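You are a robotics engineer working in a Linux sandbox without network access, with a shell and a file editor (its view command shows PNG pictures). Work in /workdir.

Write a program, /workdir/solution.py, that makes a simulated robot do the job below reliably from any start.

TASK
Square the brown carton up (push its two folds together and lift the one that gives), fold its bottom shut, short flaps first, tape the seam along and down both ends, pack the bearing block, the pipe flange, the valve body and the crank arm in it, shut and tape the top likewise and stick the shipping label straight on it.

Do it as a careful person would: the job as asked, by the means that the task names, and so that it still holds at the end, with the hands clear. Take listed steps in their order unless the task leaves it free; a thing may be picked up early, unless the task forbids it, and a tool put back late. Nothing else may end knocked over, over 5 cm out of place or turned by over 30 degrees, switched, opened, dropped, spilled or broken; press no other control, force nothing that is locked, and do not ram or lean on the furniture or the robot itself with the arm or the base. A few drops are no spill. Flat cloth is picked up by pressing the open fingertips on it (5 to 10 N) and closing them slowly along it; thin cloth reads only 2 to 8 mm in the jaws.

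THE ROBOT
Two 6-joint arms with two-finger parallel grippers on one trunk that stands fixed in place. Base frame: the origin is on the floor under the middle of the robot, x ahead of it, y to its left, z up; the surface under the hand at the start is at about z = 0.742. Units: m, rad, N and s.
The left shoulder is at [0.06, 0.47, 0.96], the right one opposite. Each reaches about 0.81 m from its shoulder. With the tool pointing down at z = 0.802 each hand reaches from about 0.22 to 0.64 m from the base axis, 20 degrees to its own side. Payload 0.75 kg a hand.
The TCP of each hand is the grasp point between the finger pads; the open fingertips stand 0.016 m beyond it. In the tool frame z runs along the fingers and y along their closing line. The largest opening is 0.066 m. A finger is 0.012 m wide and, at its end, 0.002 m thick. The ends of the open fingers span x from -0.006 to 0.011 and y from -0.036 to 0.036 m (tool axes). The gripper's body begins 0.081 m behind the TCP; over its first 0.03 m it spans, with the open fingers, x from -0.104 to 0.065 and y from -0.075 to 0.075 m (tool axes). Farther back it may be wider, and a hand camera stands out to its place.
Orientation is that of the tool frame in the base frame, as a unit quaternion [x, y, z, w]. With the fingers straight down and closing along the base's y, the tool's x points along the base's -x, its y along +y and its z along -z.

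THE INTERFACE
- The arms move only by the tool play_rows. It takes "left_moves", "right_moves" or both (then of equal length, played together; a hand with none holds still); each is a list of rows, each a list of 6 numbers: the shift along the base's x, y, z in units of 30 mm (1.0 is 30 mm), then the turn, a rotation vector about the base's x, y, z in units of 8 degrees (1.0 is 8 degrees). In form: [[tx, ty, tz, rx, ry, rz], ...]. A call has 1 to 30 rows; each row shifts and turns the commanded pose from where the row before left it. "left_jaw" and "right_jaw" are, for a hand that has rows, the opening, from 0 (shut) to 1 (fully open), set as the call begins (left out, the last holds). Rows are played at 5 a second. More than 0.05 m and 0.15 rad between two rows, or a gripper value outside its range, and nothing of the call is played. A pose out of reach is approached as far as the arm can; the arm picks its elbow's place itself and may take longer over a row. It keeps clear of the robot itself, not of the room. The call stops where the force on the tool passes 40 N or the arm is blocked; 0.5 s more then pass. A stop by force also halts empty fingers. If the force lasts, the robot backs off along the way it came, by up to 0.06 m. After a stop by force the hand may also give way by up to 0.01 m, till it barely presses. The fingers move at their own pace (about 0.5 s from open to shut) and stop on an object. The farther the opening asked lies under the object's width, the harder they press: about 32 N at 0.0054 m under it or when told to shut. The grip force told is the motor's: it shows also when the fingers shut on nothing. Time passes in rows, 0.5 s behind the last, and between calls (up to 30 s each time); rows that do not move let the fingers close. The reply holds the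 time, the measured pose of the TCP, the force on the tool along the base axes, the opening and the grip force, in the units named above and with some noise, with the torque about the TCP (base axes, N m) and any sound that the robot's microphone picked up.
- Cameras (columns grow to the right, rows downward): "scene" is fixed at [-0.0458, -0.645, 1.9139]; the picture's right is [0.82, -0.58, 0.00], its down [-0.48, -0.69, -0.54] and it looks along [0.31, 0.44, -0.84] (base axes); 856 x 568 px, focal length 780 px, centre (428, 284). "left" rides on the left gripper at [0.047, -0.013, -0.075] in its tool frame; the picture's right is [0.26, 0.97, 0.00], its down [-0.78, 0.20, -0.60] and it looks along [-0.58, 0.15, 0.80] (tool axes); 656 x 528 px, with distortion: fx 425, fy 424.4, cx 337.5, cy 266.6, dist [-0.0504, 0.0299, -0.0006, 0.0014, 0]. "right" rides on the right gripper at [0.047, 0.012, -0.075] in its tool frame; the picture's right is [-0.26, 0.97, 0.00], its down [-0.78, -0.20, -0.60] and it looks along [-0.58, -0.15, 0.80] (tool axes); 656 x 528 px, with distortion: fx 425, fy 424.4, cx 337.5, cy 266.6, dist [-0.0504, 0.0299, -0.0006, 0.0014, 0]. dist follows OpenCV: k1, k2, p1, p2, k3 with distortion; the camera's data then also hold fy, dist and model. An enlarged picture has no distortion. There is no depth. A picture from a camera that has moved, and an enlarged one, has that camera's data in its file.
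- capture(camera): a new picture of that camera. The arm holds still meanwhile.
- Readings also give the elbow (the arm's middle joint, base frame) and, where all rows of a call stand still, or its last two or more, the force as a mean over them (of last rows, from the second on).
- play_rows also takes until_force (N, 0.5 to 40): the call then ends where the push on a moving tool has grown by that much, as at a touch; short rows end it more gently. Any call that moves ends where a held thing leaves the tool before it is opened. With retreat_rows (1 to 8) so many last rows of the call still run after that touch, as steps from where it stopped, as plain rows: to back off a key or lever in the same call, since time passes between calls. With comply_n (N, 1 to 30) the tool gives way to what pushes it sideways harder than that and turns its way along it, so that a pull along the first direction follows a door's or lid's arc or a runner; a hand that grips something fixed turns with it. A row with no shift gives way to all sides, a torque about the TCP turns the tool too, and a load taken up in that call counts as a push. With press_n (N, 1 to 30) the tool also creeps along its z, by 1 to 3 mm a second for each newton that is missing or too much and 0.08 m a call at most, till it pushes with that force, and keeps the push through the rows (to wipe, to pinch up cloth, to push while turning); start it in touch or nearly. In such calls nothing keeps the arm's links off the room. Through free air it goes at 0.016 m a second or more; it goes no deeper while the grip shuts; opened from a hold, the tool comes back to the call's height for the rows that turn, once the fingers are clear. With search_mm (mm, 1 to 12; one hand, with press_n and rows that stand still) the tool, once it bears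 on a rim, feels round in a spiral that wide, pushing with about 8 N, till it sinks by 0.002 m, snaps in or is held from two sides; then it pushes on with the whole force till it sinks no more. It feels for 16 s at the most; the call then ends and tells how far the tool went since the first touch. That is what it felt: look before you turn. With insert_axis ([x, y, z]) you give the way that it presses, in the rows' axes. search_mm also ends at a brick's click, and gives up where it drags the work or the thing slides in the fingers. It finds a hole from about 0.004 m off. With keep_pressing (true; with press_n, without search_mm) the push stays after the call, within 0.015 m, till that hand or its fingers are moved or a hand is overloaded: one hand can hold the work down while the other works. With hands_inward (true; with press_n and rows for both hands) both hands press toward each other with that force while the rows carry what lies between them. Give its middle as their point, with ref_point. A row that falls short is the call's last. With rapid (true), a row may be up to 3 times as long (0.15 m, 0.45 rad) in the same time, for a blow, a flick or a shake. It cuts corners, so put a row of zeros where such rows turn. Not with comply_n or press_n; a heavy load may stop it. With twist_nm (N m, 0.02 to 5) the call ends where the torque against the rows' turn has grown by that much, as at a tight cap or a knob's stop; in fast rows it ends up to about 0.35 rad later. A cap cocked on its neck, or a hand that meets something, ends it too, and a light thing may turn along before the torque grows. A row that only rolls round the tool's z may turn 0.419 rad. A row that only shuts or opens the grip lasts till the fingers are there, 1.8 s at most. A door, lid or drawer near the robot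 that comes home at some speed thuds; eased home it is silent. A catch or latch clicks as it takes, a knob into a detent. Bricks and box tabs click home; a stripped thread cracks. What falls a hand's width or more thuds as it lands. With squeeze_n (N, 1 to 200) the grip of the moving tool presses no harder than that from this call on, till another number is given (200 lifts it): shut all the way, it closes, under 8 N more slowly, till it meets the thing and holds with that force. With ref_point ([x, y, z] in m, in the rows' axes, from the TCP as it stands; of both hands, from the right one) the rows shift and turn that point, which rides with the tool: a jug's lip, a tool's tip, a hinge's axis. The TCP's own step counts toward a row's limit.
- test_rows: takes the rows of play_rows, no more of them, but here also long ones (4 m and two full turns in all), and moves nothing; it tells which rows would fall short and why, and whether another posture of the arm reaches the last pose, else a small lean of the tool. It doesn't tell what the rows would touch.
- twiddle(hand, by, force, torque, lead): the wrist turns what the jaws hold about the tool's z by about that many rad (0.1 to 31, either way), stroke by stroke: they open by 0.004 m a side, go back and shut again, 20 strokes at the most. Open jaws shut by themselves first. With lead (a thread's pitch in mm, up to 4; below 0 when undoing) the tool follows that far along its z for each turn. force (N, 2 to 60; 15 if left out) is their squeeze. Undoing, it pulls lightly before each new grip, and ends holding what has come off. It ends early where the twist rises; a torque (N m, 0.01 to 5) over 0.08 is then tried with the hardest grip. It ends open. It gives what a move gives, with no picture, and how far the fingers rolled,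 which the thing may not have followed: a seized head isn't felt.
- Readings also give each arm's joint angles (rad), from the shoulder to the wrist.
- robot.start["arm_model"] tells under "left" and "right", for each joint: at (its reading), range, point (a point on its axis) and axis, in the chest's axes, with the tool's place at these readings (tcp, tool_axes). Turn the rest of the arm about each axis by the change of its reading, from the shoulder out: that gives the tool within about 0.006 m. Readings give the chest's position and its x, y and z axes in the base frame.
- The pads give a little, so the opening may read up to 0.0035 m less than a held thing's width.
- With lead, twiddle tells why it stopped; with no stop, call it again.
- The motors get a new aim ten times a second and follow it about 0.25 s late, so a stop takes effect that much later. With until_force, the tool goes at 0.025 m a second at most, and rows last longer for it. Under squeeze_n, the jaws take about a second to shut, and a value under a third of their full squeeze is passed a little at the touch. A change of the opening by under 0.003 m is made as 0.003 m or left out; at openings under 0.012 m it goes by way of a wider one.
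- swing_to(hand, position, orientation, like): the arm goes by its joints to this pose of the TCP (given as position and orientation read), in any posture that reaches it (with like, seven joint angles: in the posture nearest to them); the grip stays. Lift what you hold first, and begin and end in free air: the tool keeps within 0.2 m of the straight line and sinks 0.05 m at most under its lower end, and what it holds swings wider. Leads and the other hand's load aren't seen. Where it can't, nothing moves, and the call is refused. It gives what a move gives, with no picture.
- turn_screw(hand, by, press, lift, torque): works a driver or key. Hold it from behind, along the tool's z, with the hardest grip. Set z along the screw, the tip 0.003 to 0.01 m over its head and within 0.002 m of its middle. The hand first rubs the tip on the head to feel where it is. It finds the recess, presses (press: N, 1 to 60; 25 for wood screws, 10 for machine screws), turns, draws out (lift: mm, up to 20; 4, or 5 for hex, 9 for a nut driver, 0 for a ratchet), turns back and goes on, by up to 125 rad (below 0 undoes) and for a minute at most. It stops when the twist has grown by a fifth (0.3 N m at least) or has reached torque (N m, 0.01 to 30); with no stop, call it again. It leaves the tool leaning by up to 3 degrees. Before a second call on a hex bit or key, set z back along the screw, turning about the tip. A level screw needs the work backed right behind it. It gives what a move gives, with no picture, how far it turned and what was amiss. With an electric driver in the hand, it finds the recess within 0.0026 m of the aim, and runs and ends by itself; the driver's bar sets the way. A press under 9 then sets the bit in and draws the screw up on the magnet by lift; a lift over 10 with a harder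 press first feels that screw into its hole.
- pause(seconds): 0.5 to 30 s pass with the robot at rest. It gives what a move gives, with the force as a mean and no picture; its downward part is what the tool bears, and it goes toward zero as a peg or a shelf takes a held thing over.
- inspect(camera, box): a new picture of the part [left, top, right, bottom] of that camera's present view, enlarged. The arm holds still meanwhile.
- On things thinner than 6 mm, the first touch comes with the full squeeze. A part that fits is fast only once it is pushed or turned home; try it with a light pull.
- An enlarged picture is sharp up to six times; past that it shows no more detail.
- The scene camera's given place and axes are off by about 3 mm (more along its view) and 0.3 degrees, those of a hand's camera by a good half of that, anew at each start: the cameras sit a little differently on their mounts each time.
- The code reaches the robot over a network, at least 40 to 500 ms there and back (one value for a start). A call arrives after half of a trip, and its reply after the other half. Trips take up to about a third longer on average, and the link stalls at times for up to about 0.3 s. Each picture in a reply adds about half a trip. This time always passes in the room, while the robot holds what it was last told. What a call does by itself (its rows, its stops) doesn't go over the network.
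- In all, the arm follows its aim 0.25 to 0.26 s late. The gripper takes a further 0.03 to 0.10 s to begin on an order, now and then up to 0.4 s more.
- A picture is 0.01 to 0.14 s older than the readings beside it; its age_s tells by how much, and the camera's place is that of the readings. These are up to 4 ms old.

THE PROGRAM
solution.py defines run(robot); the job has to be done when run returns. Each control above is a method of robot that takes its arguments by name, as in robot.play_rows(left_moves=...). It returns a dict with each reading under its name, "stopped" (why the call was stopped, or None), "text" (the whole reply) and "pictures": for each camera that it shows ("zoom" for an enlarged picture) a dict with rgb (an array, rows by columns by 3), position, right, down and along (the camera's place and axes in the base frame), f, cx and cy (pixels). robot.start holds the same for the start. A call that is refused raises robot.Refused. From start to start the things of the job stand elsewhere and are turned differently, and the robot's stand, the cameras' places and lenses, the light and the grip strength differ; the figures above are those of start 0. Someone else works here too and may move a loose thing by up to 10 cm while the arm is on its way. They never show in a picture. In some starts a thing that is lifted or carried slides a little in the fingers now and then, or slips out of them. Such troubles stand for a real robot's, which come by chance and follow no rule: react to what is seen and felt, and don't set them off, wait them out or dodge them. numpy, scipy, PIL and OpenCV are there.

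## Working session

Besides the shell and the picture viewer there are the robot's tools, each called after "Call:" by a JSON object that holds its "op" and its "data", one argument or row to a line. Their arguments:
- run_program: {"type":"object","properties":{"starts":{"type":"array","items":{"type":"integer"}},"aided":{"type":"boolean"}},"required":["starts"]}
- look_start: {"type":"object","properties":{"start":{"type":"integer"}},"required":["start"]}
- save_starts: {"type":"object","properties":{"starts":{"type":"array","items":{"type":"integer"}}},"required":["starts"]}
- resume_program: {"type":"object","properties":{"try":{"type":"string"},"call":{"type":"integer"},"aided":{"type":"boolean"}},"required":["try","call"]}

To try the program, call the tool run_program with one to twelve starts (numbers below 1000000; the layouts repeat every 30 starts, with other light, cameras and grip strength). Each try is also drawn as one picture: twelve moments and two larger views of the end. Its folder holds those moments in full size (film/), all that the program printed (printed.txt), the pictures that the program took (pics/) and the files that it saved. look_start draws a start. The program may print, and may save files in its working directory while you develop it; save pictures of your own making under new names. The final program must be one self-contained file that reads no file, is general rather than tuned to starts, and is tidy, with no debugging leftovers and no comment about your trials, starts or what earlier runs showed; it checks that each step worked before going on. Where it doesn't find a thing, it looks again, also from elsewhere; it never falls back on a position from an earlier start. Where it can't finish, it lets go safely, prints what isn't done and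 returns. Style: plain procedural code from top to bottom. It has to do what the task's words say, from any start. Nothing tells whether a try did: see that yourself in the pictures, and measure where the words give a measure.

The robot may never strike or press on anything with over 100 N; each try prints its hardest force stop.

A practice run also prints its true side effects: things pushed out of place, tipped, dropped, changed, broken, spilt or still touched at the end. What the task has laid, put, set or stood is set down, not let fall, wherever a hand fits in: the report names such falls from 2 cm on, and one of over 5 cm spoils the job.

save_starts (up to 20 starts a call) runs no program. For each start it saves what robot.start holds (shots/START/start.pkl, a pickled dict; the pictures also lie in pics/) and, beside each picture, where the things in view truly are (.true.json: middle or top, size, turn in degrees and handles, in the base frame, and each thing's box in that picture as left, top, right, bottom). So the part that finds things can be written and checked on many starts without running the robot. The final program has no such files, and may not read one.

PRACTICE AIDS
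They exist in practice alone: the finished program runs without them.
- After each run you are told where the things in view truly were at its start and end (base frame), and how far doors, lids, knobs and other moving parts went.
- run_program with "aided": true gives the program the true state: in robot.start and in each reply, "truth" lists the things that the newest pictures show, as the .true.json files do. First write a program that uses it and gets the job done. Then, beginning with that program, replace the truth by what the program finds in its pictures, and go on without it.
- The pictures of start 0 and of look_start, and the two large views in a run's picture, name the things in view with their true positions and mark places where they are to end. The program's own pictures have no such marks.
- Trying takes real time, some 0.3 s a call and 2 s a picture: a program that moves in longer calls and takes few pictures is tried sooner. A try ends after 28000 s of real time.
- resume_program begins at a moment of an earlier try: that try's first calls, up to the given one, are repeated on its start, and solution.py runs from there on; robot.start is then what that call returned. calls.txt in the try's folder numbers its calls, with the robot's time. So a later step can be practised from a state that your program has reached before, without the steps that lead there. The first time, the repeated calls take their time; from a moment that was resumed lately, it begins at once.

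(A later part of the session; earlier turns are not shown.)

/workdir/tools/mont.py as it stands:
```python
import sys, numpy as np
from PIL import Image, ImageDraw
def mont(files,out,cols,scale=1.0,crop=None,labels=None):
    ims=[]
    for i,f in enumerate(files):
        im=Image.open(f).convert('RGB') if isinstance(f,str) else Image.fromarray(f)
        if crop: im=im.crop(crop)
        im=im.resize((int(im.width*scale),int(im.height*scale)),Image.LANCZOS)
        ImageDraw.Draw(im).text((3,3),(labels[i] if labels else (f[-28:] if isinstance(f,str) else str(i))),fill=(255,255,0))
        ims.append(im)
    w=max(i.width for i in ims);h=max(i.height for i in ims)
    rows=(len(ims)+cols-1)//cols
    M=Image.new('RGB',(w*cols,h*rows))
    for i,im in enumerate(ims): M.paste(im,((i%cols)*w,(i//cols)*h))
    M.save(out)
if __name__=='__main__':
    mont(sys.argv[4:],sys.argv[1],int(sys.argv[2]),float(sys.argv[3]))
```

```bash
cd /workdir; ls runs/129_start7022/pics/*.png | head -30 | xargs -n1 basename | tr '\n' ' '; ls runs | head -20; cat src/flaps.py
```

```text
000_left.png 000_right.png 000_scene.png 005_scene.png 006_left.png 007_right.png 011_zoom.png 014_left.png 018_left.png 022_left.png 026_left.png 030_left.png 033_left.png 038_right.png 042_right.png 046_right.png 050_right.png 054_right.png 057_right.png 065_left.png 066_right.png 070_left.png 071_right.png 072_zoom.png 089_left.png 090_right.png 091_zoom.png 1016_left.png 1017_right.png 1018_zoom.png 003_start6
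004_start7
005_start19
005_start2
006_start19
006_start2
007_start19
008_start8
009_start8
010_start8
011_start8
012_start2
012_start8
013_start8
014_start8
015_start8
016_start8
017_start8
018_start8
019_start8
from things import *

# ---------------------------------------------------------------- folding the upper flaps of the standing carton

LONG_FLAP = {"left": "back", "right": "front"}
CREASE_MOMENT = {"left": 0.20, "right": 0.20, "front": 0.29, "back": 0.29}
SPRING_BACK, OVERBENT = 57 * DEG, 143
HOLD_OPENING, HOLD_PLACE, HOLD_FORCE = 0.036, -0.064, 14.0


def crease(box, wall, angle=0.0):
    """Frame on an upper flap's crease: x along it, -y out to the flap's tip, z out of its inner face."""
    return front_frame(box) @ flap_frame(wall_frames(box["fold"]), wall, -1, angle)


def flap_angle(box, wall):
    return box["flaps"].get((wall, -1), 0.0) / DEG


def with_flaps(box, degrees, *walls):
    return box | {"flaps": box["flaps"] | {(wall, -1): degrees * DEG for wall in walls}}


def solids_without(box, *walls):
    keep = [3 * k + n for k, wall in enumerate(WALLS) for n in range(3) if n != 1 or wall not in walls]
    return box_solids(box)[keep]


def room_for(T, others, opening=0.0):
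    return clearance(at(T, hand_solids(opening)), others)


def over_carton(box, ahead, aside, twist):
    """Fingers down, with the wrist leant to the carton's far end and to its left; untwisted, the jaws close across it."""
    return rz(box["place"][2] - np.pi / 2) @ rot((-aside, ahead, 0)) @ rz(twist) @ axes(-EZ, EY)


def bending_step(box, wall, R, face, degrees, out, along=0.0, off=0.0, opening=0.0, length=FLAP):
    """The pose at which the fingers just touch a flap's outer (-1) or inner (1) face, and the push that holds it at that angle.

    Open jaws straddle the flap and bear on it with their hind finger."""
    frame = crease(box, wall, degrees * DEG)
    hind = face * np.sign(R[:, 1] @ crease(box, wall)[:3, 2])
    T = tip_pose(at(frame, (along, -out, 0)) - hind * opening / 2 * R[:, 1], R)
    ends = at(inv(frame) @ T, hand_solids(opening)[[int(hind < 0)] if opening else [0, 1]])
    points = (ends[:, ::2, None] + np.linspace(0, 1, 25)[:, None] * (ends[:, 1::2] - ends[:, ::2])[:, :, None]).reshape(-1, 3)
    touch = min(points[points[:, 1] > -length], key=lambda p: face * p[2])
    bent = np.clip(-face * (degrees - flap_angle(box, wall)) * DEG / SPRING_BACK, 0, 1)
    away = (BOARD / 2 - face * touch[2]) * frame[:3, 2] + off * crease(box, wall, max(degrees, 0) * DEG)[:3, 2]
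    return shifted(T, face * away), face * frame[:3, 2] * CREASE_MOMENT[wall] * bent / touch[1]


def remembering(make):
    """The same function of an array, keeping its last result."""
    last = {}

    def made(x):
        if last.get("x") is not x:
            last.update(x=x, result=make(x))
        return last["result"]
    return made


def come_to_flaps(S, steps, jaws, up):
    """Both hands come down from above to their first steps."""
    above = {hand: eased(hand, shifted(steps[hand][0][0], up * EZ)) for hand in HANDS}
    travel(S, **above, floor=at(above["right"], TIP)[2], jaws=jaws)
    settle(S, *HANDS, within=0.005, tries=1)
    peek(S, "above")
    move(S, *(steps[hand][0][0] for hand in HANDS), step=0.02)
    settle(S, *HANDS)
    peek(S, "start")


def short_flap_axes(box, x, hand, degrees):
    """x holds each hand's first and last lean and twist, then the hands' place along the flaps and up them."""
    first, last = x[:12].reshape(2, 2, 3)[HANDS.index(hand)]
    return over_carton(box, *(first + np.clip((degrees - 60) / 80, 0, 1) * (last - first)))


def short_flap_steps(box, x, marks, out=None):
    return {hand: [bending_step(box, hand, short_flap_axes(box, x, hand, degrees), -1, degrees, out or x[13], SIDE[hand] * x[12], off)
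                   for degrees, off in marks] for hand in HANDS}


def end_stop(box, x, hand, off):
    """The fingers stand against an end wall, just under its crease."""
    return bending_step(box, hand, short_flap_axes(box, x, hand, 0), -1, 0, -0.012, SIDE[hand] * x[12], off, length=0.0)[0]


def plan_short_flaps(box):
    others, angles = solids_without(box, "left", "right"), (0, 50, 80, 110, OVERBENT)
    poses = remembering(lambda x: {hand: [T for T, _ in steps] for hand, steps in short_flap_steps(box, x, [(a, 0.0) for a in angles]).items()})
    stops = remembering(lambda x: {hand: [end_stop(box, x, hand, 0.012)] * (box["stance"] == "bottom up") for hand in HANDS})

    def gripping(x):
        normals = np.abs([crease(box, hand, angles[k] * DEG)[:3, 2] @ poses(x)[hand][k][:3, :3] for hand in HANDS for k in (2, 4)])
        return [(x[13] - 0.03) / 0.004, (0.05 - x[13]) / 0.004, (0.6 - normals[:, 0].max()) / 0.1, (0.85 - normals[:, 1].max()) / 0.08,
                (0.6 - np.abs(np.diff(x[:12].reshape(2, 2, 3), axis=1)).max()) / 0.1]

    starts = [np.append(vec(*turns) * DEG, (along, 0.035)) for *turns, along in (
        (-25, 9, 288, 0, 13, 265, 3, 3, 274, -2, 14, 273, 0.034), (-28, 5, 92, -1, -7, 92, -8, -10, 91, 0, -8, 86, -0.011),
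        (-25, 1, 248, 0, -3, 271, 8, -17, 67, -1, -9, 88, 0.022), (-23, 0, 274, 1, 3, 269, 4, -19, 289, 0, -6, 269, 0.037))]
    x = climb(starts, [0.06, 0.06, 0.12] * 4 + [0.006, 0.002], gripping,
              lambda x: [ease(hand, stops(x)[hand] + poses(x)[hand])[0] / 0.5 for hand in HANDS],
              lambda x: [room_for(T, others) / 0.008 for hand in HANDS for T in stops(x)[hand] + poses(x)[hand][2:]],
              lambda x: [room_for(A, at(B, hand_solids(0.0))) / 0.015 for A, B in zip(poses(x)["left"][1:], poses(x)["right"][1:])])
    note("short plan", x[:12] / DEG, x[12:])
    return x


def angles_up_to(first, last):
    return np.linspace(first, last, max(2, int((last - first) / 11)) + 1)[1:]


def crease_short_flap(S, box, x, hand, first):
    """One hand bends its flap over and lets it spring back, while the other keeps the light carton from sliding."""
    other, creased = other_hand(hand), with_flaps(box, max(100 - SPRING_BACK / DEG, flap_angle(box, hand)), hand)
    go(S, other, end_stop(box, x, other, 0.014), step=0.015)
    settle(S, other)
    for state, marks, most in ((box, [(first, 0.003)] + [(degrees, 0.0) for degrees in angles_up_to(first, 100)], 2.5),
                               (creased, [(80, 0.0), (60, 0.0), (40, 0.005)], 0.0)):
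        steps = [(eased(hand, T, 0.59), push) for T, push in short_flap_steps(state, x, marks, 0.055)[hand]]
        bear_along(S, {hand: steps, other: [(end_stop(box, x, other, 0.001), -0.8 * push * (1, 1, 0)) for _, push in steps]}, most=most)
    peek(S, "creased")
    ready = {hand: steps[0][0] for hand, steps in short_flap_steps(box, x, [(first, 0.018)]).items()}
    move(S, **{hand: ready[hand], other: [end_stop(box, x, other, 0.014), ready[other]]}, step=0.015)
    settle(S, *HANDS)
    return creased


def fold_short_flaps(S, box):
    """The hands fold a short flap each, against one another, and hold it far in for a while, since it springs back."""
    x, first = plan_short_flaps(box), min(0.0, *(flap_angle(box, hand) for hand in HANDS))
    come_to_flaps(S, short_flap_steps(box, x, [(first, 0.018)]), {hand: 0.0 for hand in HANDS}, 0.085)
    for hand in HANDS[::-1]:
        if box["stance"] == "bottom up" and flap_angle(box, hand) < 25:
            box = crease_short_flap(S, box, x, hand, first)
    bear_along(S, short_flap_steps(box, x, [(first, 0.003)] + [(degrees, 0.0) for degrees in (*angles_up_to(first, OVERBENT), *[OVERBENT] * 3)]))
    peek(S, "bent")
    behind = max(np.linalg.norm(lag(S, hand)[:3]) for hand in HANDS)
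    note("bent", [(S["push"][hand], lag(S, hand)[:3] * 1000) for hand in HANDS])
    rest(S, 10)
    steps = short_flap_steps(with_flaps(box, 85, *HANDS), x, [(125, 0.0), (108, 0.0), (90, 0.002), (75, 0.01)])
    bear_along(S, steps, most=0.0)
    move(S, *(eased(hand, shifted(S["aim"][hand], 0.10 * EZ), 0.59) for hand in HANDS), step=0.02)
    peek(S, "free")
    if behind > 0.016:
        raise Trouble("the fingers didn't get down into the carton")


def left_flap_step(box, x, degrees, out=FLAP - HOLD_OPENING / 2, off=0.0):
    """The left jaws straddle their flap, so that they end with a finger on each long flap."""
    return bending_step(box, "back", over_carton(box, x[0], 0, x[1]), -1, degrees, out - min(degrees, 0) / 5000, -HOLD_PLACE, off, HOLD_OPENING)


def low_on_left_flap(box):
    """The lowest place on the left flap at which the jaws still straddle it."""
    return max(0.025, FLAP - (HOLD_OPENING - 0.008) / np.sin(max(flap_angle(box, "back"), 1) * DEG))


def right_flap_step(box, x, degrees, off=0.0):
    return bending_step(box, "front", over_carton(box, *x[2:5]), -1, degrees, x[5] - min(degrees, 0) / 3000, HOLD_PLACE + x[6], off * (1.3 - min(degrees, 0) / 30))


def plan_long_flaps(box):
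    low = low_on_left_flap(box)
    poses = remembering(lambda x: {"left": [left_flap_step(box, x, *mark)[0] for mark in ((flap_angle(box, "back"), low, 0.01), (max(10, flap_angle(box, "back")), low), (60,), (90,))],
                                   "right": [right_flap_step(box, x, *mark)[0] for mark in ((flap_angle(box, "front"), 0.01), (60,), (90,), (90,))]})
    starts = [np.append(vec(-45, left, 10, -40, right) * DEG, (0.04, 0.004)) for left in (0, 180) for right in range(0, 360, 45)]
    x = climb(starts, (0, 0, 0.08, 0.08, 0.15, 0.002, 0.003),
              lambda x: [(x[5] - 0.034) / 0.006, (0.014 - abs(x[6])) / 0.007, (0.95 - np.hypot(*x[2:4])) / 0.1],
              lambda x: (vec(0.40, 0.695) - abs(poses(x)["right"][-1][2, :2])) / (0.1, 0.04),
              lambda x: [ease(hand, poses(x)[hand])[0] / 0.5 for hand in HANDS],
              lambda x: [room_for(A, at(B, hand_solids(0.0)), HOLD_OPENING) / 0.012 for A, B in zip(poses(x)["left"][1:], poses(x)["right"][1:])])
    note("long plan", x[:5] / DEG, x[5:])
    return x


def fold_long_flaps(S, box):
    """The right hand folds its flap while the left one stops the carton, low on the other flap.

    Then the right hand holds the carton down, and the left one folds its own flap and holds both."""
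    x, left, right, low = plan_long_flaps(box), flap_angle(box, "back"), flap_angle(box, "front"), low_on_left_flap(box)
    steps = {"left": [left_flap_step(box, x, left, low, off) for off in (0.011, 0.001)], "right": [right_flap_step(box, x, right, off) for off in (0.011, 0.001)]}
    stops = [left_flap_step(box, x, degrees, low) for degrees in np.arange(left, max(left, 0) + 15)]
    for degrees in (*angles_up_to(right, 90), 90):
        steps["right"].append(right_flap_step(box, x, degrees))
        steps["left"].append(next((stop for stop in stops if np.hypot(*stop[1][:2]) >= 0.8 * np.hypot(*steps["right"][-1][1][:2])), stops[-1]))
    come_to_flaps(S, steps, {"left": HOLD_OPENING, "right": 0.0}, 0.085)
    bear_along(S, {hand: steps[hand][1:] for hand in HANDS}, most=4.0)
    S["push"] = {"left": np.zeros(3), "right": -HOLD_FORCE * EZ}
    move(S, [left_flap_step(box, x, left, *mark)[0] for mark in ((low, 0.004), (FLAP - HOLD_OPENING / 2, 0.004))], S["aim"]["right"], step=0.008)
    peek(S, "right down")
    bear_along(S, {"left": [left_flap_step(box, x, degrees) for degrees in (*angles_up_to(left, 90), 90)]}, most=4.0)
    S["push"] = {"left": -HOLD_FORCE * EZ, "right": np.zeros(3)}
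    move(S, [S["aim"]["left"]] * 3, S["aim"]["right"])
    go(S, "right", shifted(S["aim"]["right"], 0.06 * EZ - 0.04 * S["aim"]["right"][:3, 2]), step=0.015)
    note("held", lag(S, "left") * 1000)
    peek(S, "held")


def hold_long_flaps(S, box):
    """The left hand comes down on the shut flaps."""
    T = left_flap_step(box, plan_long_flaps(box), 90)[0]
    travel(S, left=shifted(T, 0.05 * EZ), floor=at(T, TIP)[2] + 0.05, jaws={"left": HOLD_OPENING})
    go(S, "left", shifted(T, 0.012 * EZ))
    settle(S, "left")
    S["push"]["left"] = -HOLD_FORCE * EZ
    go(S, "left", T, step=0.003)


def swinging_steps(box, x, last, shares):
    steps = {}
    for hand, turn in zip(HANDS, x.reshape(2, 3)):
        first = flap_angle(box, LONG_FLAP[hand])
        steps[hand] = [bending_step(box, LONG_FLAP[hand], over_carton(box, *turn), -np.sign(last), first + share * (last - first), 0.054, off=off) for share, off in shares]
    return steps


def swing_long_flaps(S, box, last):
    """Bend both long flaps to an angle, outward or inward, and let them spring back."""
    poses = remembering(lambda x: {hand: [T for T, _ in steps] for hand, steps in swinging_steps(box, x, last, [(0, 0.01), (1, 0.0)]).items()})
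    lean = 10 if last < 0 else 30
    starts = [vec(0, lean, left, 0, -lean, right) * DEG for left in (90, -90) for right in (90, -90)]
    x = climb(starts, [0.06, 0.06, 0.12] * 2, lambda x: [ease(hand, poses(x)[hand])[0] / 0.5 for hand in HANDS],
              lambda x: [room_for(poses(x)[hand][0], solids_without(box, "front", "back")) / 0.01 for hand in HANDS],
              lambda x: [room_for(A, at(B, hand_solids(0.0))) / 0.02 for A, B in zip(poses(x)["left"], poses(x)["right"])])
    note("swing plan", x / DEG)
    steps = swinging_steps(box, x, last, [(0, 0.01)] + [(share, 0.0) for share in np.linspace(0, 1, 7)] + [(1, 0.0)])
    come_to_flaps(S, steps, {hand: 0.0 for hand in HANDS}, 0.065)
    bear_along(S, {hand: steps[hand][1:] for hand in HANDS}, most=3.0)
    peek(S, "swung")
    S["push"] = {hand: np.zeros(3) for hand in HANDS}
    move(S, *([steps[hand][5][0], steps[hand][3][0], shifted(steps[hand][1][0], 0.06 * EZ)] for hand in HANDS), step=0.015)
    peek(S, "free")
```

```bash
cd /workdir && cat src/carton.py src/survey.py
```

```text
from survey import *

# ---------------------------------------------------------------- finding the carton in any stance

FLAP_KEYS = [(wall, end) for end in (-1, 1) for wall in WALLS]
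UPPER_FLAPS = FLAP_KEYS[:4]
SHUT = np.pi / 2


def carton_state(stance, x, y, yaw, fold=np.pi / 2, flaps=None):
    return {"stance": stance, "place": vec(x, y, yaw), "fold": fold, "flaps": dict(flaps or {})}


def middle_frame(box):
    """Frame in the middle between the walls, with the axes of the carton's own."""
    x, y, yaw = box["place"]
    pitch, z = {"lying": (0.0, BOARD + WIDTH / 2 * np.sin(box["fold"])), "bottom up": (-np.pi / 2, HALF_LONG + FLAP),
               "upright": (-np.pi / 2, HALF_LONG + BOARD / 2)}[box["stance"]]
    return pose((x, y, MAT_Z + z), rz(yaw - np.pi / 2) @ rot(EX * pitch))


def front_frame(box):
    return middle_frame(box) @ pose(-WIDTH / 2 * vec(np.cos(box["fold"]), 0, np.sin(box["fold"])))


def box_solids(box):
    return carton_solids(front_frame(box), box["fold"], box["flaps"])


def surface_points(solids, count=5):
    """Points spread through a set of blocks."""
    share = np.random.default_rng(0).uniform(0.04, 0.96, (len(solids), count * count, 3))
    return (solids[:, :1] + np.einsum("kni,kij->knj", share, solids[:, [4, 2, 1]] - solids[:, :1])).reshape(-1, 3)


def best_place(views, name, points, centre, shifts, turns):
    """The shift and turn about the centre that put the most of the points on the colour in all views, and that share."""
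    best = (-1.0, None, None)
    for turn in turns:
        moved = ((points - centre) @ rz(turn).T + centre)[None] + shifts[:, None]
        total = 0.0
        for view in views:
            known = np.where(view["hidden"] > 0, np.float32(0.6), colour(view, name))
            total = total + sample(cv2.copyMakeBorder(known, 1, 1, 1, 1, cv2.BORDER_CONSTANT, value=0.5), project(view, moved) + 1).mean(1)
        total = total / len(views) - 0.05 * np.linalg.norm(shifts, axis=1) - 0.01 * abs(turn)
        best = max(best, (total.max(), shifts[np.argmax(total)], turn), key=lambda b: b[0])
    return best[1], best[2], best[0]


def searched(box, views):
    """The carton moved to where the views show its colour."""
    shift, turn, _ = best_place(views, "card", surface_points(box_solids(box), 3), middle_frame(box)[:3, 3], shift_grid(0.13, 0.013), np.arange(-40, 41, 8) * DEG)
    return box | {"place": box["place"] + (*shift[:2], turn)}


def fit_carton(S, box, views, loose=(), fold_spread=0.1):
    """Fit the carton's place, its walls' angle and its loose flaps. Returns it and the share of its outline that agrees."""
    def state(x):
        return carton_state(box["stance"], *x[:4], box["flaps"] | dict(zip(loose, x[4:])))

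    start = np.concatenate([box["place"], [box["fold"]], [box["flaps"].get(key, 0.0) for key in loose]])
    sigma = np.concatenate([vec(0.03, 0.03, 0.15, fold_spread), np.full(len(loose), 0.3)])
    x, _, counts = fit_outlines(S, lambda x: [("card", box_solids(state(x)))], start, sigma, views, (30, 20, 12, 8, 5, 4), 8)
    return state(x), counts[:, 1].sum() / max(counts[:, 0].sum(), 60)


def lookout(hand, target, swing=0.0, distance=0.40):
    """A pose on the hand's own side from which its camera sees the target."""
    bearing = np.arctan2(*(target - shoulder(hand))[1::-1]) + swing
    return viewing_pose(hand, target, distance, leaning(15 * DEG, bearing, bearing + np.pi / 2))


def find_carton(S, *guesses, hands=HANDS, loose=(), fold_spread=0.1):
    """Look at the carton with these hands and the scene camera, from other places if need be. The first guess is likeliest."""
    best = (guesses[0], 0.0)
    for swing in (0.0, 25 * DEG, -20 * DEG):
        target = middle_frame(best[0] if best[1] > 0.4 else guesses[0])[:3, 3]
        attempt(S, travel, **{hand: lookout(hand, target, SIDE[hand] * swing) for hand in hands}, floor=1.03, jaws={hand: JAW for hand in hands})
        rest(S)
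        views = [look(S, hand) for hand in hands] + [look_closely(S, target + block((-0.17, -0.2, -0.1), (0.17, 0.2, 0.14)))]
        for moved in (lambda guess: guess, lambda guess: searched(guess, views), lambda guess: guess | {"place": best[0]["place"]}):
            if best[1] < 0.82:
                fits = [fit_carton(S, moved(guess), views, loose, fold_spread) for guess in guesses]
                note("shares", [round(fit[1], 2) for fit in fits])
                best = max([best, fits[0]] + [(box, share - 0.02) for box, share in fits[1:]], key=lambda fit: fit[1])
        note("carton is", best[0]["stance"], best[0]["place"][:2], np.round(vec(best[0]["place"][2], best[0]["fold"], *(best[0]["flaps"][key] for key in loose)) / DEG, 1), round(best[1], 2))
        show_fit(views, [("card", box_solids(best[0]))])
        if best[1] > 0.65:
            break
    if best[1] < 0.45:
        raise Trouble("the carton can't be made out")
    S["box"], S["views"] = best[0], views
    return best[0]


# ---------------------------------------------------------------- standing the carton on end


def roof_grip(box, along, rolled):
    """The fingers reach over the upper long flap and pinch the wall behind its crease."""
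    roof = front_frame(box) @ wall_frames(box["fold"])["back"]
    return roof @ pose((along, -HALF_LONG - 0.001, -BOARD / 2), axes(EY, -EZ if rolled else EZ))


def standing_poses(box, goal, along, rolled):
    """The hand's way from the lying carton's roof to where the carton stands with that end up."""
    first, last = roof_grip(box, along, rolled), roof_grip(goal | {"fold": box["fold"]}, along, rolled)
    pitch, yaw = -np.pi / 2 * middle_frame(box)[:3, 0], goal["place"][2] - box["place"][2]
    ahead = first[:3, 2]
    poses = [shifted(turned(first, tilt * DEG * np.cross(EZ, ahead), first[:3, 3]), up * EZ - back * ahead)
             for tilt, back, up in ((18, 0.115, 0.10), (18, 0.115, 0), (12, 0.03, 0), (0, 0, 0), (0, 0, 0.05))]
    for s in np.linspace(0, 1, 9)[1:]:
        drop = (2 * HALF_LONG + FLAP) * np.sin(s * np.pi / 2) + (WIDTH + BOARD) * np.cos(s * np.pi / 2)
        p = first[:3, 3] + s * (last[:3, 3] - first[:3, 3])
        poses.append(pose((p[0], p[1], MAT_Z + drop + 0.05), rz(s * s * yaw) @ rot(s * pitch) @ first[:3, :3]))
    return poses + [last, shifted(last, 0.11 * EZ)]


def plan_standing(box, goal):
    """The hand that takes the carton best, and its way."""
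    ways = [(hand, standing_poses(box, goal | {"place": goal["place"] - (0, 0, back)}, along, rolled))
            for hand in HANDS for back in (0, np.pi) for along in (0, -0.05, 0.05) for rolled in (False, True)]
    return max(ways, key=lambda way: min(0.7, ease(*way)[0]))


def stand_on_end(S, box, goal):
    """Take the lying carton by its roof and stand it up with its near end on top."""
    hand, poses = plan_standing(box, goal)
    note("stand", hand, ease(hand, poses)[0])
    travel(S, **{hand: poses, other_hand(hand): parked(other_hand(hand))}, floor=0.96, jaws={hand: 0.05})
    go(S, hand, poses[1])
    settle(S, hand)
    go(S, hand, poses[2:4], step=0.015, turn=0.08)
    settle(S, hand, within=0.003)
    peek(S, "in")
    set_jaw(S, hand, 0.0, 5)
    note("width", width(S, hand))
    S["taken"][hand] = (poses[3], BOARD)
    go(S, hand, poses[4], step=0.012)
    go(S, hand, poses[5:-2], step=0.02, turn=0.1)
    go(S, hand, shifted(poses[-2], 0.012 * EZ), step=0.012)
    settle(S, hand)
    feel(S, hand, -EZ, 0.024, behind=0.002)
    peek(S, "down")
    release(S, hand, 0.035)
    go(S, hand, shifted(S["aim"][hand], 0.115 * EZ), step=0.02)


# ---------------------------------------------------------------- turning the carton over between two hands

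SIDE_GRIP = vec(0, 0.014, 0)


def bearing_of(v):
    return np.arctan2(v[1], v[0])


def flipping_frames(box, goal, sense):
    """Frames on the line between the hands, as the carton goes up, over and down, with the share of the turn."""
    start, end = middle_frame(box) @ pose(SIDE_GRIP), middle_frame(goal) @ pose(-SIDE_GRIP)
    corners = block((-LENGTH / 2, -HALF_LONG - BOARD, 0), (LENGTH / 2 + BOARD, HALF_LONG + FLAP, 0)) - SIDE_GRIP
    frames = []
    for s in np.linspace(0, 1, 15):
        R = rz(s * (goal["place"][2] - box["place"][2])) @ start[:3, :3] @ rz(sense * s * np.pi)
        p = start[:3, 3] + s * (end[:3, 3] - start[:3, 3])
        frames.append((pose((p[0], p[1], MAT_Z + 0.022 - (corners @ R[2]).min()), R), s))
    return [(start, 0.0)] + frames + [(pose(end[:3, 3], frames[-1][0][:3, :3]), 1.0)]


def inward_of(hand, T):
    return -SIDE[hand] * T[:3, 2]


def side_poses(hand, frames, tilt, aside, closing, turning):
    """A hand's fingertips on its long wall all the way: two of them that turn with the carton, or both as one pivot."""
    poses = []
    for T, s in frames:
        inward = inward_of(hand, T)
        if turning:
            across = T[:3, :3] @ vec(np.cos(closing), np.sin(closing), 0)
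            down = T[:3, :3] @ vec(-np.sin(closing), np.cos(closing), 0) * np.sign(np.cos(closing))
            roll = tilt * np.cos(s * np.pi) + aside
            R = axes(np.cos(roll) * inward + np.sin(roll) * down, across)
        else:
            R = leaning(np.pi / 2 - tilt, bearing_of(inward) + aside, bearing_of(inward) + aside + closing)
        poses.append(tip_pose(T[:3, 3] - inward * (WIDTH / 2 + BOARD + 0.005 * abs(R[:, 0] @ inward)), R))
    return poses


def obstacles(S, *but):
    """Blocks round the things that lie on the bench."""
    return np.concatenate([solids for name, solids in S["solids"].items() if name not in but])


def room_over_bench(S, T, opening=0.0):
    """How far the hand keeps from the bench and from the things on it."""
    solids = at(T, hand_solids(opening))
    lowest = solids[2:, :, 2].min()
    return lowest - MAT_Z if lowest > 0.85 else min(lowest - MAT_Z, clearance(solids, obstacles(S)))


def plan_side(S, hand, frames, turning):
    def room(poses):
        worst = 1.0
        for k in (0, -1, -3, -5, 3):
            body, T, inward = at(poses[k], hand_solids(0.0)[2:].reshape(-1, 3)), frames[k][0], inward_of(hand, frames[k][0])
            off = (T[:3, 3] - body) @ inward - WIDTH / 2 - BOARD
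            worst = min(worst, off.min() / 0.02, room_over_bench(S, shifted(poses[k], -0.01 * inward), JAW * turning) / 0.025)
        return worst

    def square_on(poses):
        return (0.29 - max(abs(T[:3, 0] @ inward_of(hand, F) + 0.03) for T, (F, _) in zip(poses, frames))) / 0.04

    if turning:
        turns = [(t, a, c) for c in (0, 180, 15, 195, -15, 165) for t, a in ((13, -2), (13, 2), (15, -2), (15, 2), (10, 0))]
    else:
        turns = [(t, a, c) for a in (0, 20, -20, 35, -35) for t in (35, 45, 25)
                 for c in (0, 180, 30, 210, -30, 150, 60, 240, -60, 120, 90, -90)]
    return best_of((side_poses(hand, frames, *vec(*turn) * DEG, turning) for turn in turns), square_on, lambda poses: ease(hand, poses[::2])[0] / 0.7, room)


def plan_turn_over(S, box, goal):
    plans = []
    for sense in (1, -1):
        frames = flipping_frames(box, goal, sense)
        for turner in HANDS:
            sides = {hand: plan_side(S, hand, frames, hand == turner) for hand in HANDS}
            plans.append((min(side[1] for side in sides.values()), turner, frames, {hand: side[0] for hand, side in sides.items()}))
            note("turn over", sense, turner, [side[1] for side in sides.values()])
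    return max(plans, key=lambda plan: plan[0])


def carry_between(S, frames, poses, turner=None, force=6.0):
    """Squeeze the carton between the hands and take it through the frames, as long as it stays between them."""
    def apart(k, out, up=0.0):
        return [shifted(poses[hand][k], up * EZ - out * inward_of(hand, frames[k][0])) for hand in HANDS]

    def squeeze(k, newton):
        S["push"] = {hand: newton * inward_of(hand, frames[k][0]) for hand in HANDS}

    def held():
        note("span", np.linalg.norm(tip(S, "left") - tip(S, "right")) - WIDTH - 2 * BOARD, lag(S, "left")[:3] * 1000, lag(S, "right")[:3] * 1000)
        return abs(np.linalg.norm(tip(S, "left") - tip(S, "right")) - WIDTH - 2 * BOARD) < 0.016

    travel(S, *apart(0, 0.045, 0.12), floor=0.96, jaws={hand: JAW * (hand == turner) for hand in HANDS})
    move(S, *apart(0, 0.03, 0.01))
    move(S, *apart(0, 0.012), step=0.01)
    settle(S, *HANDS)
    move(S, *apart(0, 0.0), step=0.004)
    squeeze(0, force)
    follow(S, *([T] * 4 for T in apart(0, 0.0)))
    peek(S, "held")
    for k in range(1, len(frames)):
        if not held():
            break
        squeeze(k, force)
        move(S, *apart(k, 0.0, -0.004 * (turner is not None and k == len(frames) - 1)), step=0.008, turn=0.08)
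    squeeze(k, 0.0)
    move(S, *(shifted(S["aim"][hand], -0.015 * inward_of(hand, frames[k][0]) + 0.008 * EZ) for hand in HANDS), step=0.005)
    peek(S, "down")
    move(S, *(shifted(S["aim"][hand], 0.13 * EZ - 0.04 * inward_of(hand, frames[k][0])) for hand in HANDS))


def turn_over(S, box, goal):
    _, turner, frames, poses = plan_turn_over(S, box, goal)
    carry_between(S, frames, poses, turner)


def shift_carton(S, box, goal):
    """Slide the standing carton to a better place between the two hands."""
    level = pose((0, -0.03 * (box["stance"] == "upright"), 0))
    first, last = middle_frame(box) @ level, middle_frame(goal) @ level
    frames = [(blend(first, last, s), s) for s in np.linspace(0, 1, 6)]
    sides = {hand: plan_side(S, hand, frames, False) for hand in HANDS}
    note("shift", [side[1] for side in sides.values()])
    carry_between(S, frames, {hand: side[0] for hand, side in sides.items()})
from motion import *

# ---------------------------------------------------------------- the flat carton and the calibration

FLAT_FOLD = 2 * DEG
MAT_SIZE, BENCH_EDGE, HAND_CAMERA = vec(0.304, 0.423), 0.187, vec(0.047, 0, -0.075)
GRID_X, GRID_Y = np.arange(0.10, 0.80, 0.004), np.arange(-0.55, 0.45, 0.004)


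def lying(x, y, yaw):
    """The carton on its front wall; at yaw 0 its top flaps point away from the robot."""
    return pose((x, y, MAT_Z + BOARD), rz(yaw - np.pi / 2))


def shift_grid(span, step):
    line = np.arange(-round(span / step), round(span / step) + 1) * step
    return np.array([(x, y, 0.0) for x in line for y in line])


def best_rectangle(score, size, yaws):
    """Middle and yaw of the rectangle that covers the most of a ground map."""
    best, cell = (-np.inf,), GRID_X[1] - GRID_X[0]
    half = int(np.hypot(*size) / 2 / cell) + 1
    X, Y = np.mgrid[-half:half + 1, -half:half + 1] * cell
    for yaw in yaws:
        along, across = X * np.cos(yaw) + Y * np.sin(yaw), Y * np.cos(yaw) - X * np.sin(yaw)
        inside = (np.abs(along) < size[0] / 2) & (np.abs(across) < size[1] / 2)
        total = cv2.filter2D(score, -1, inside.astype(np.float32) / inside.sum(), borderType=cv2.BORDER_CONSTANT)
        i, j = np.unravel_index(np.argmax(total), total.shape)
        if total[i, j] > best[0]:
            best = (total[i, j], vec(GRID_X[i], GRID_Y[j]), yaw)
    return best[1:]


def mean_map(views, name, z):
    total, count = np.zeros((len(GRID_X), len(GRID_Y)), np.float32), 0
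    for view in views:
        image, seen = ground_map(view, colour(view, name), z, GRID_X, GRID_Y)
        total, count = total + (2 * image - 1) * seen, count + seen
    return (total / np.maximum(count, 1)).astype(np.float32)


def flat_model(x):
    return [("card", carton_solids(lying(*x[:3]), FLAT_FOLD, {}))]


def guess_flat(views):
    middle, yaw = best_rectangle(mean_map(views, "card", 0.75), (0.25, 0.37), np.arange(-60, 61, 3) * DEG)
    return vec(*(middle + WIDTH / 2 * vec(-np.sin(yaw), np.cos(yaw))), yaw)


def viewing_pose(hand, target, distance, R):
    """The pose with these axes at which the free part of the hand's picture is centred on the target."""
    return pose(target - R @ (unit(vec(-0.42, 0.08 * SIDE[hand], 0.88)) * distance + HAND_CAMERA - 0.012 * SIDE[hand] * EY), R)


def survey_poses(hand, target):
    s, poses = SIDE[hand], []
    for tilt, towards, yaw, distance in ((15, 50, -75, 0.40), (35, 20, -100, 0.36), (10, 70, -25, 0.40), (40, 85, -40, 0.33),
                                         (25, 60, 25, 0.38), (20, 45, 70, 0.36)):
        T = viewing_pose(hand, target, distance, leaning(tilt * DEG, -s * towards * DEG, np.pi / 2 + s * yaw * DEG))
        T[0, 3], T[2, 3] = np.clip(T[0, 3], 0.22, 0.5), max(T[2, 3], 0.92)
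        while reach(hand, T) > 0.57:
            T = shifted(T, 0.01 * unit((shoulder(hand) - T[:3, 3]) * vec(1, 1, 0)))
        poses.append(T)
    return poses


def out_of_sight(S, hand, points):
    """A place to wait at which the arm hides the least of these points from the scene camera."""
    def hidden(T):
        mask = np.zeros_like(S["scene"]["hidden"])
        for solid in robot_solids(hand, arm_solutions(hand, T)[0], JAW):
            paint(mask, S["scene"], solid)
        return sample(mask, project(S["scene"], points)).mean()

    return min((shifted(parked(hand), (x, y * SIDE[hand], 0)) for x, y in ((0, 0), (0, 0.2), (0.2, 0.1), (-0.06, 0.3), (0.2, 0.25))), key=hidden)


def survey(S):
    """Find the flat carton and calibrate the cameras and the joints on it. Returns where its front wall lies."""
    travel(S, parked("left"), parked("right"), floor=0.9, jaws={hand: JAW for hand in HANDS})
    for _ in range(3):
        S["errors"], S["errors cov"], S["scene known"] = np.zeros(len(ERRORS_SPREAD)), np.diag(ERRORS_SPREAD ** 2), True
        travel(S, **{hand: survey_poses(hand, vec(0.43, -0.04, MAT_Z))[0] for hand in HANDS}, floor=0.9)
        rest(S)
        S["scene"] = look(S, "scene")
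        x = guess_flat([S["scene"]] + [look(S, hand) for hand in HANDS])
        note("guess", x)
        middle = at(lying(*x), (WIDTH / 2, 0, 0))
        travel(S, *(out_of_sight(S, hand, middle + shift_grid(0.2, 0.02)) for hand in HANDS), floor=0.9)
        rest(S)
        views = [look_closely(S, middle + block((-0.2, -0.27, 0), (0.2, 0.27, 0)))]
        for hand in HANDS:
            for T in survey_poses(hand, middle):
                travel(S, **{hand: T}, floor=0.88)
                rest(S)
                views.append(look(S, hand))
            travel(S, **{hand: parked(hand)}, floor=0.88)
        x, worst = calibrate(S, views, x)
        if worst > 0.45:
            break
    else:
        raise Trouble("the flat carton can't be made out")
    S["mat"] = best_rectangle(mean_map(views, "not bench", MAT_Z), MAT_SIZE, [0.0])[0]
    for hand in HANDS:
        resume_from_here(S, hand)
        anchor(S, hand)
    return x


def calibrate(S, views, x):
    """Returns the carton's place and the share of its outline that agrees in the view that agrees least."""
    spread = S["errors cov"]
    x = fit_outlines(S, flat_model, x, (0.02, 0.02, 0.08), views, (50, 40, 30, 20, 12, 8, 5), 8, learn=True)[0]
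    S["errors cov"] = spread
    x, _, counts = fit_outlines(S, flat_model, x, (0.02, 0.02, 0.08), views, (8, 5, 4, 4), learn=True)
    shares = (counts[:, 1] + 15) / (counts[:, 0] + 15)
    S["scene known"] = shares[0] > 0.85
    S["errors"][:6] *= S["scene known"]
    note("calibrated", x, np.round(shares, 2), S["errors"][6:12] / DEG, S["errors"][18:24] / DEG)
    return x, shares[1:].min()
```

```bash
cd /workdir && ls runs/003_start6/pics runs/004_start7/pics runs/005_start19/pics 2>/dev/null | grep png | tr '\n' ' '; python3 tools/mont.py /tmp/m.png 4 0.5 $(ls runs/129_start7022/pics/0[0-6]*_{left,right}.png | head -16)
```

```text
000_left.png 000_right.png 000_scene.png 001_zoom.png 002_zoom.png 003_zoom.png 004_zoom.png 005_zoom.png 006_zoom.png 007_zoom.png 000_left.png 000_right.png 000_scene.png 000_left.png 000_right.png 000_scene.png 005_left.png 
```

View /tmp/m.png

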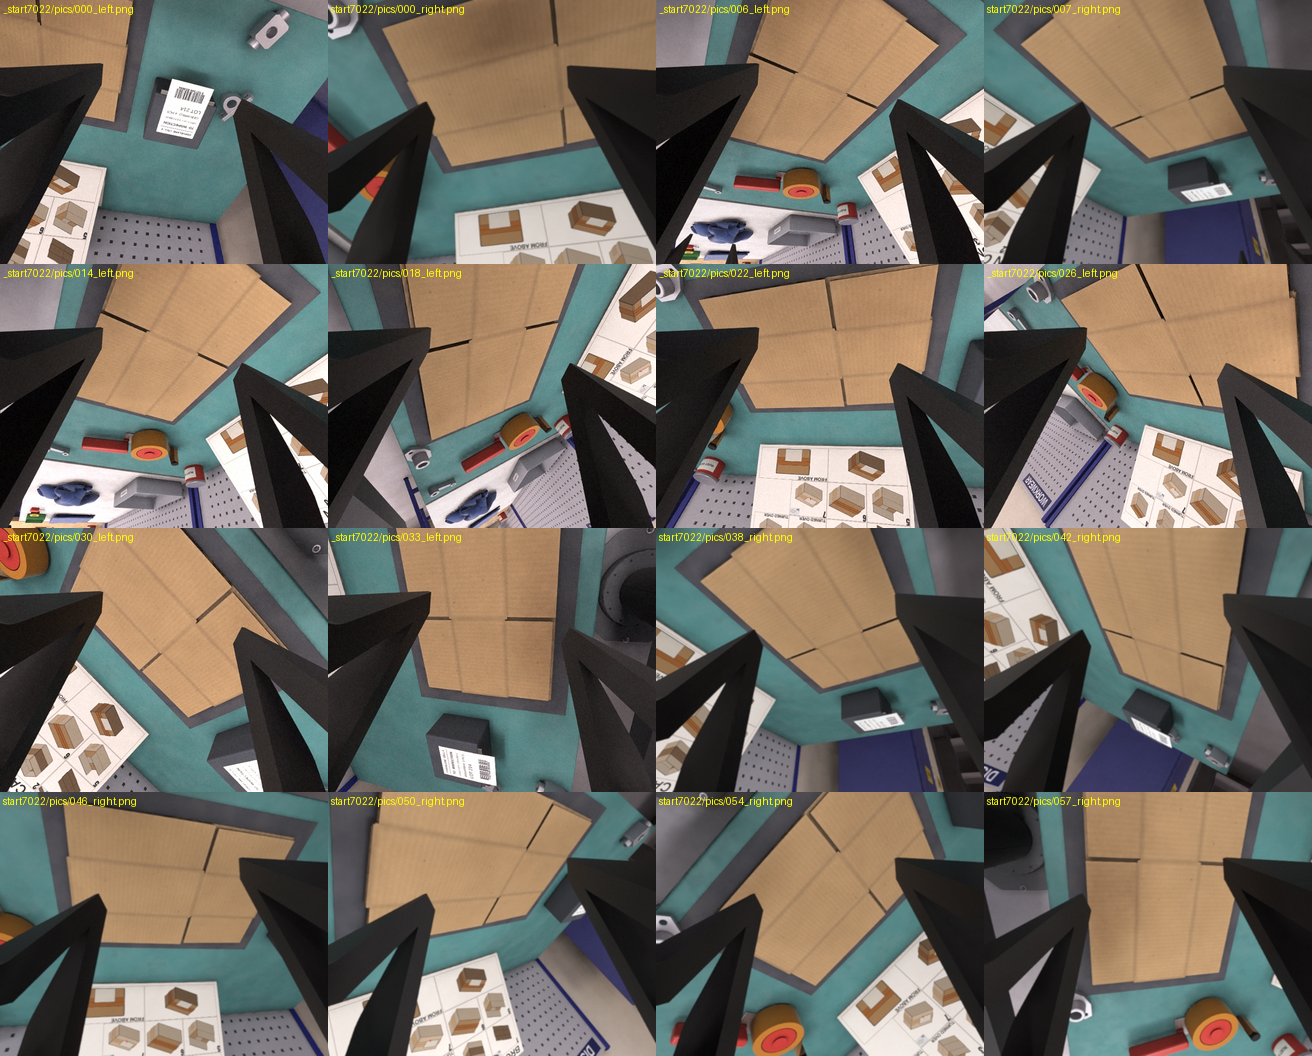

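```bash
cd /workdir && python3 tools/mont.py /tmp/m.png 3 0.55 runs/003_start6/pics/00[1-6]_zoom.png
```

```text
(no output)
```

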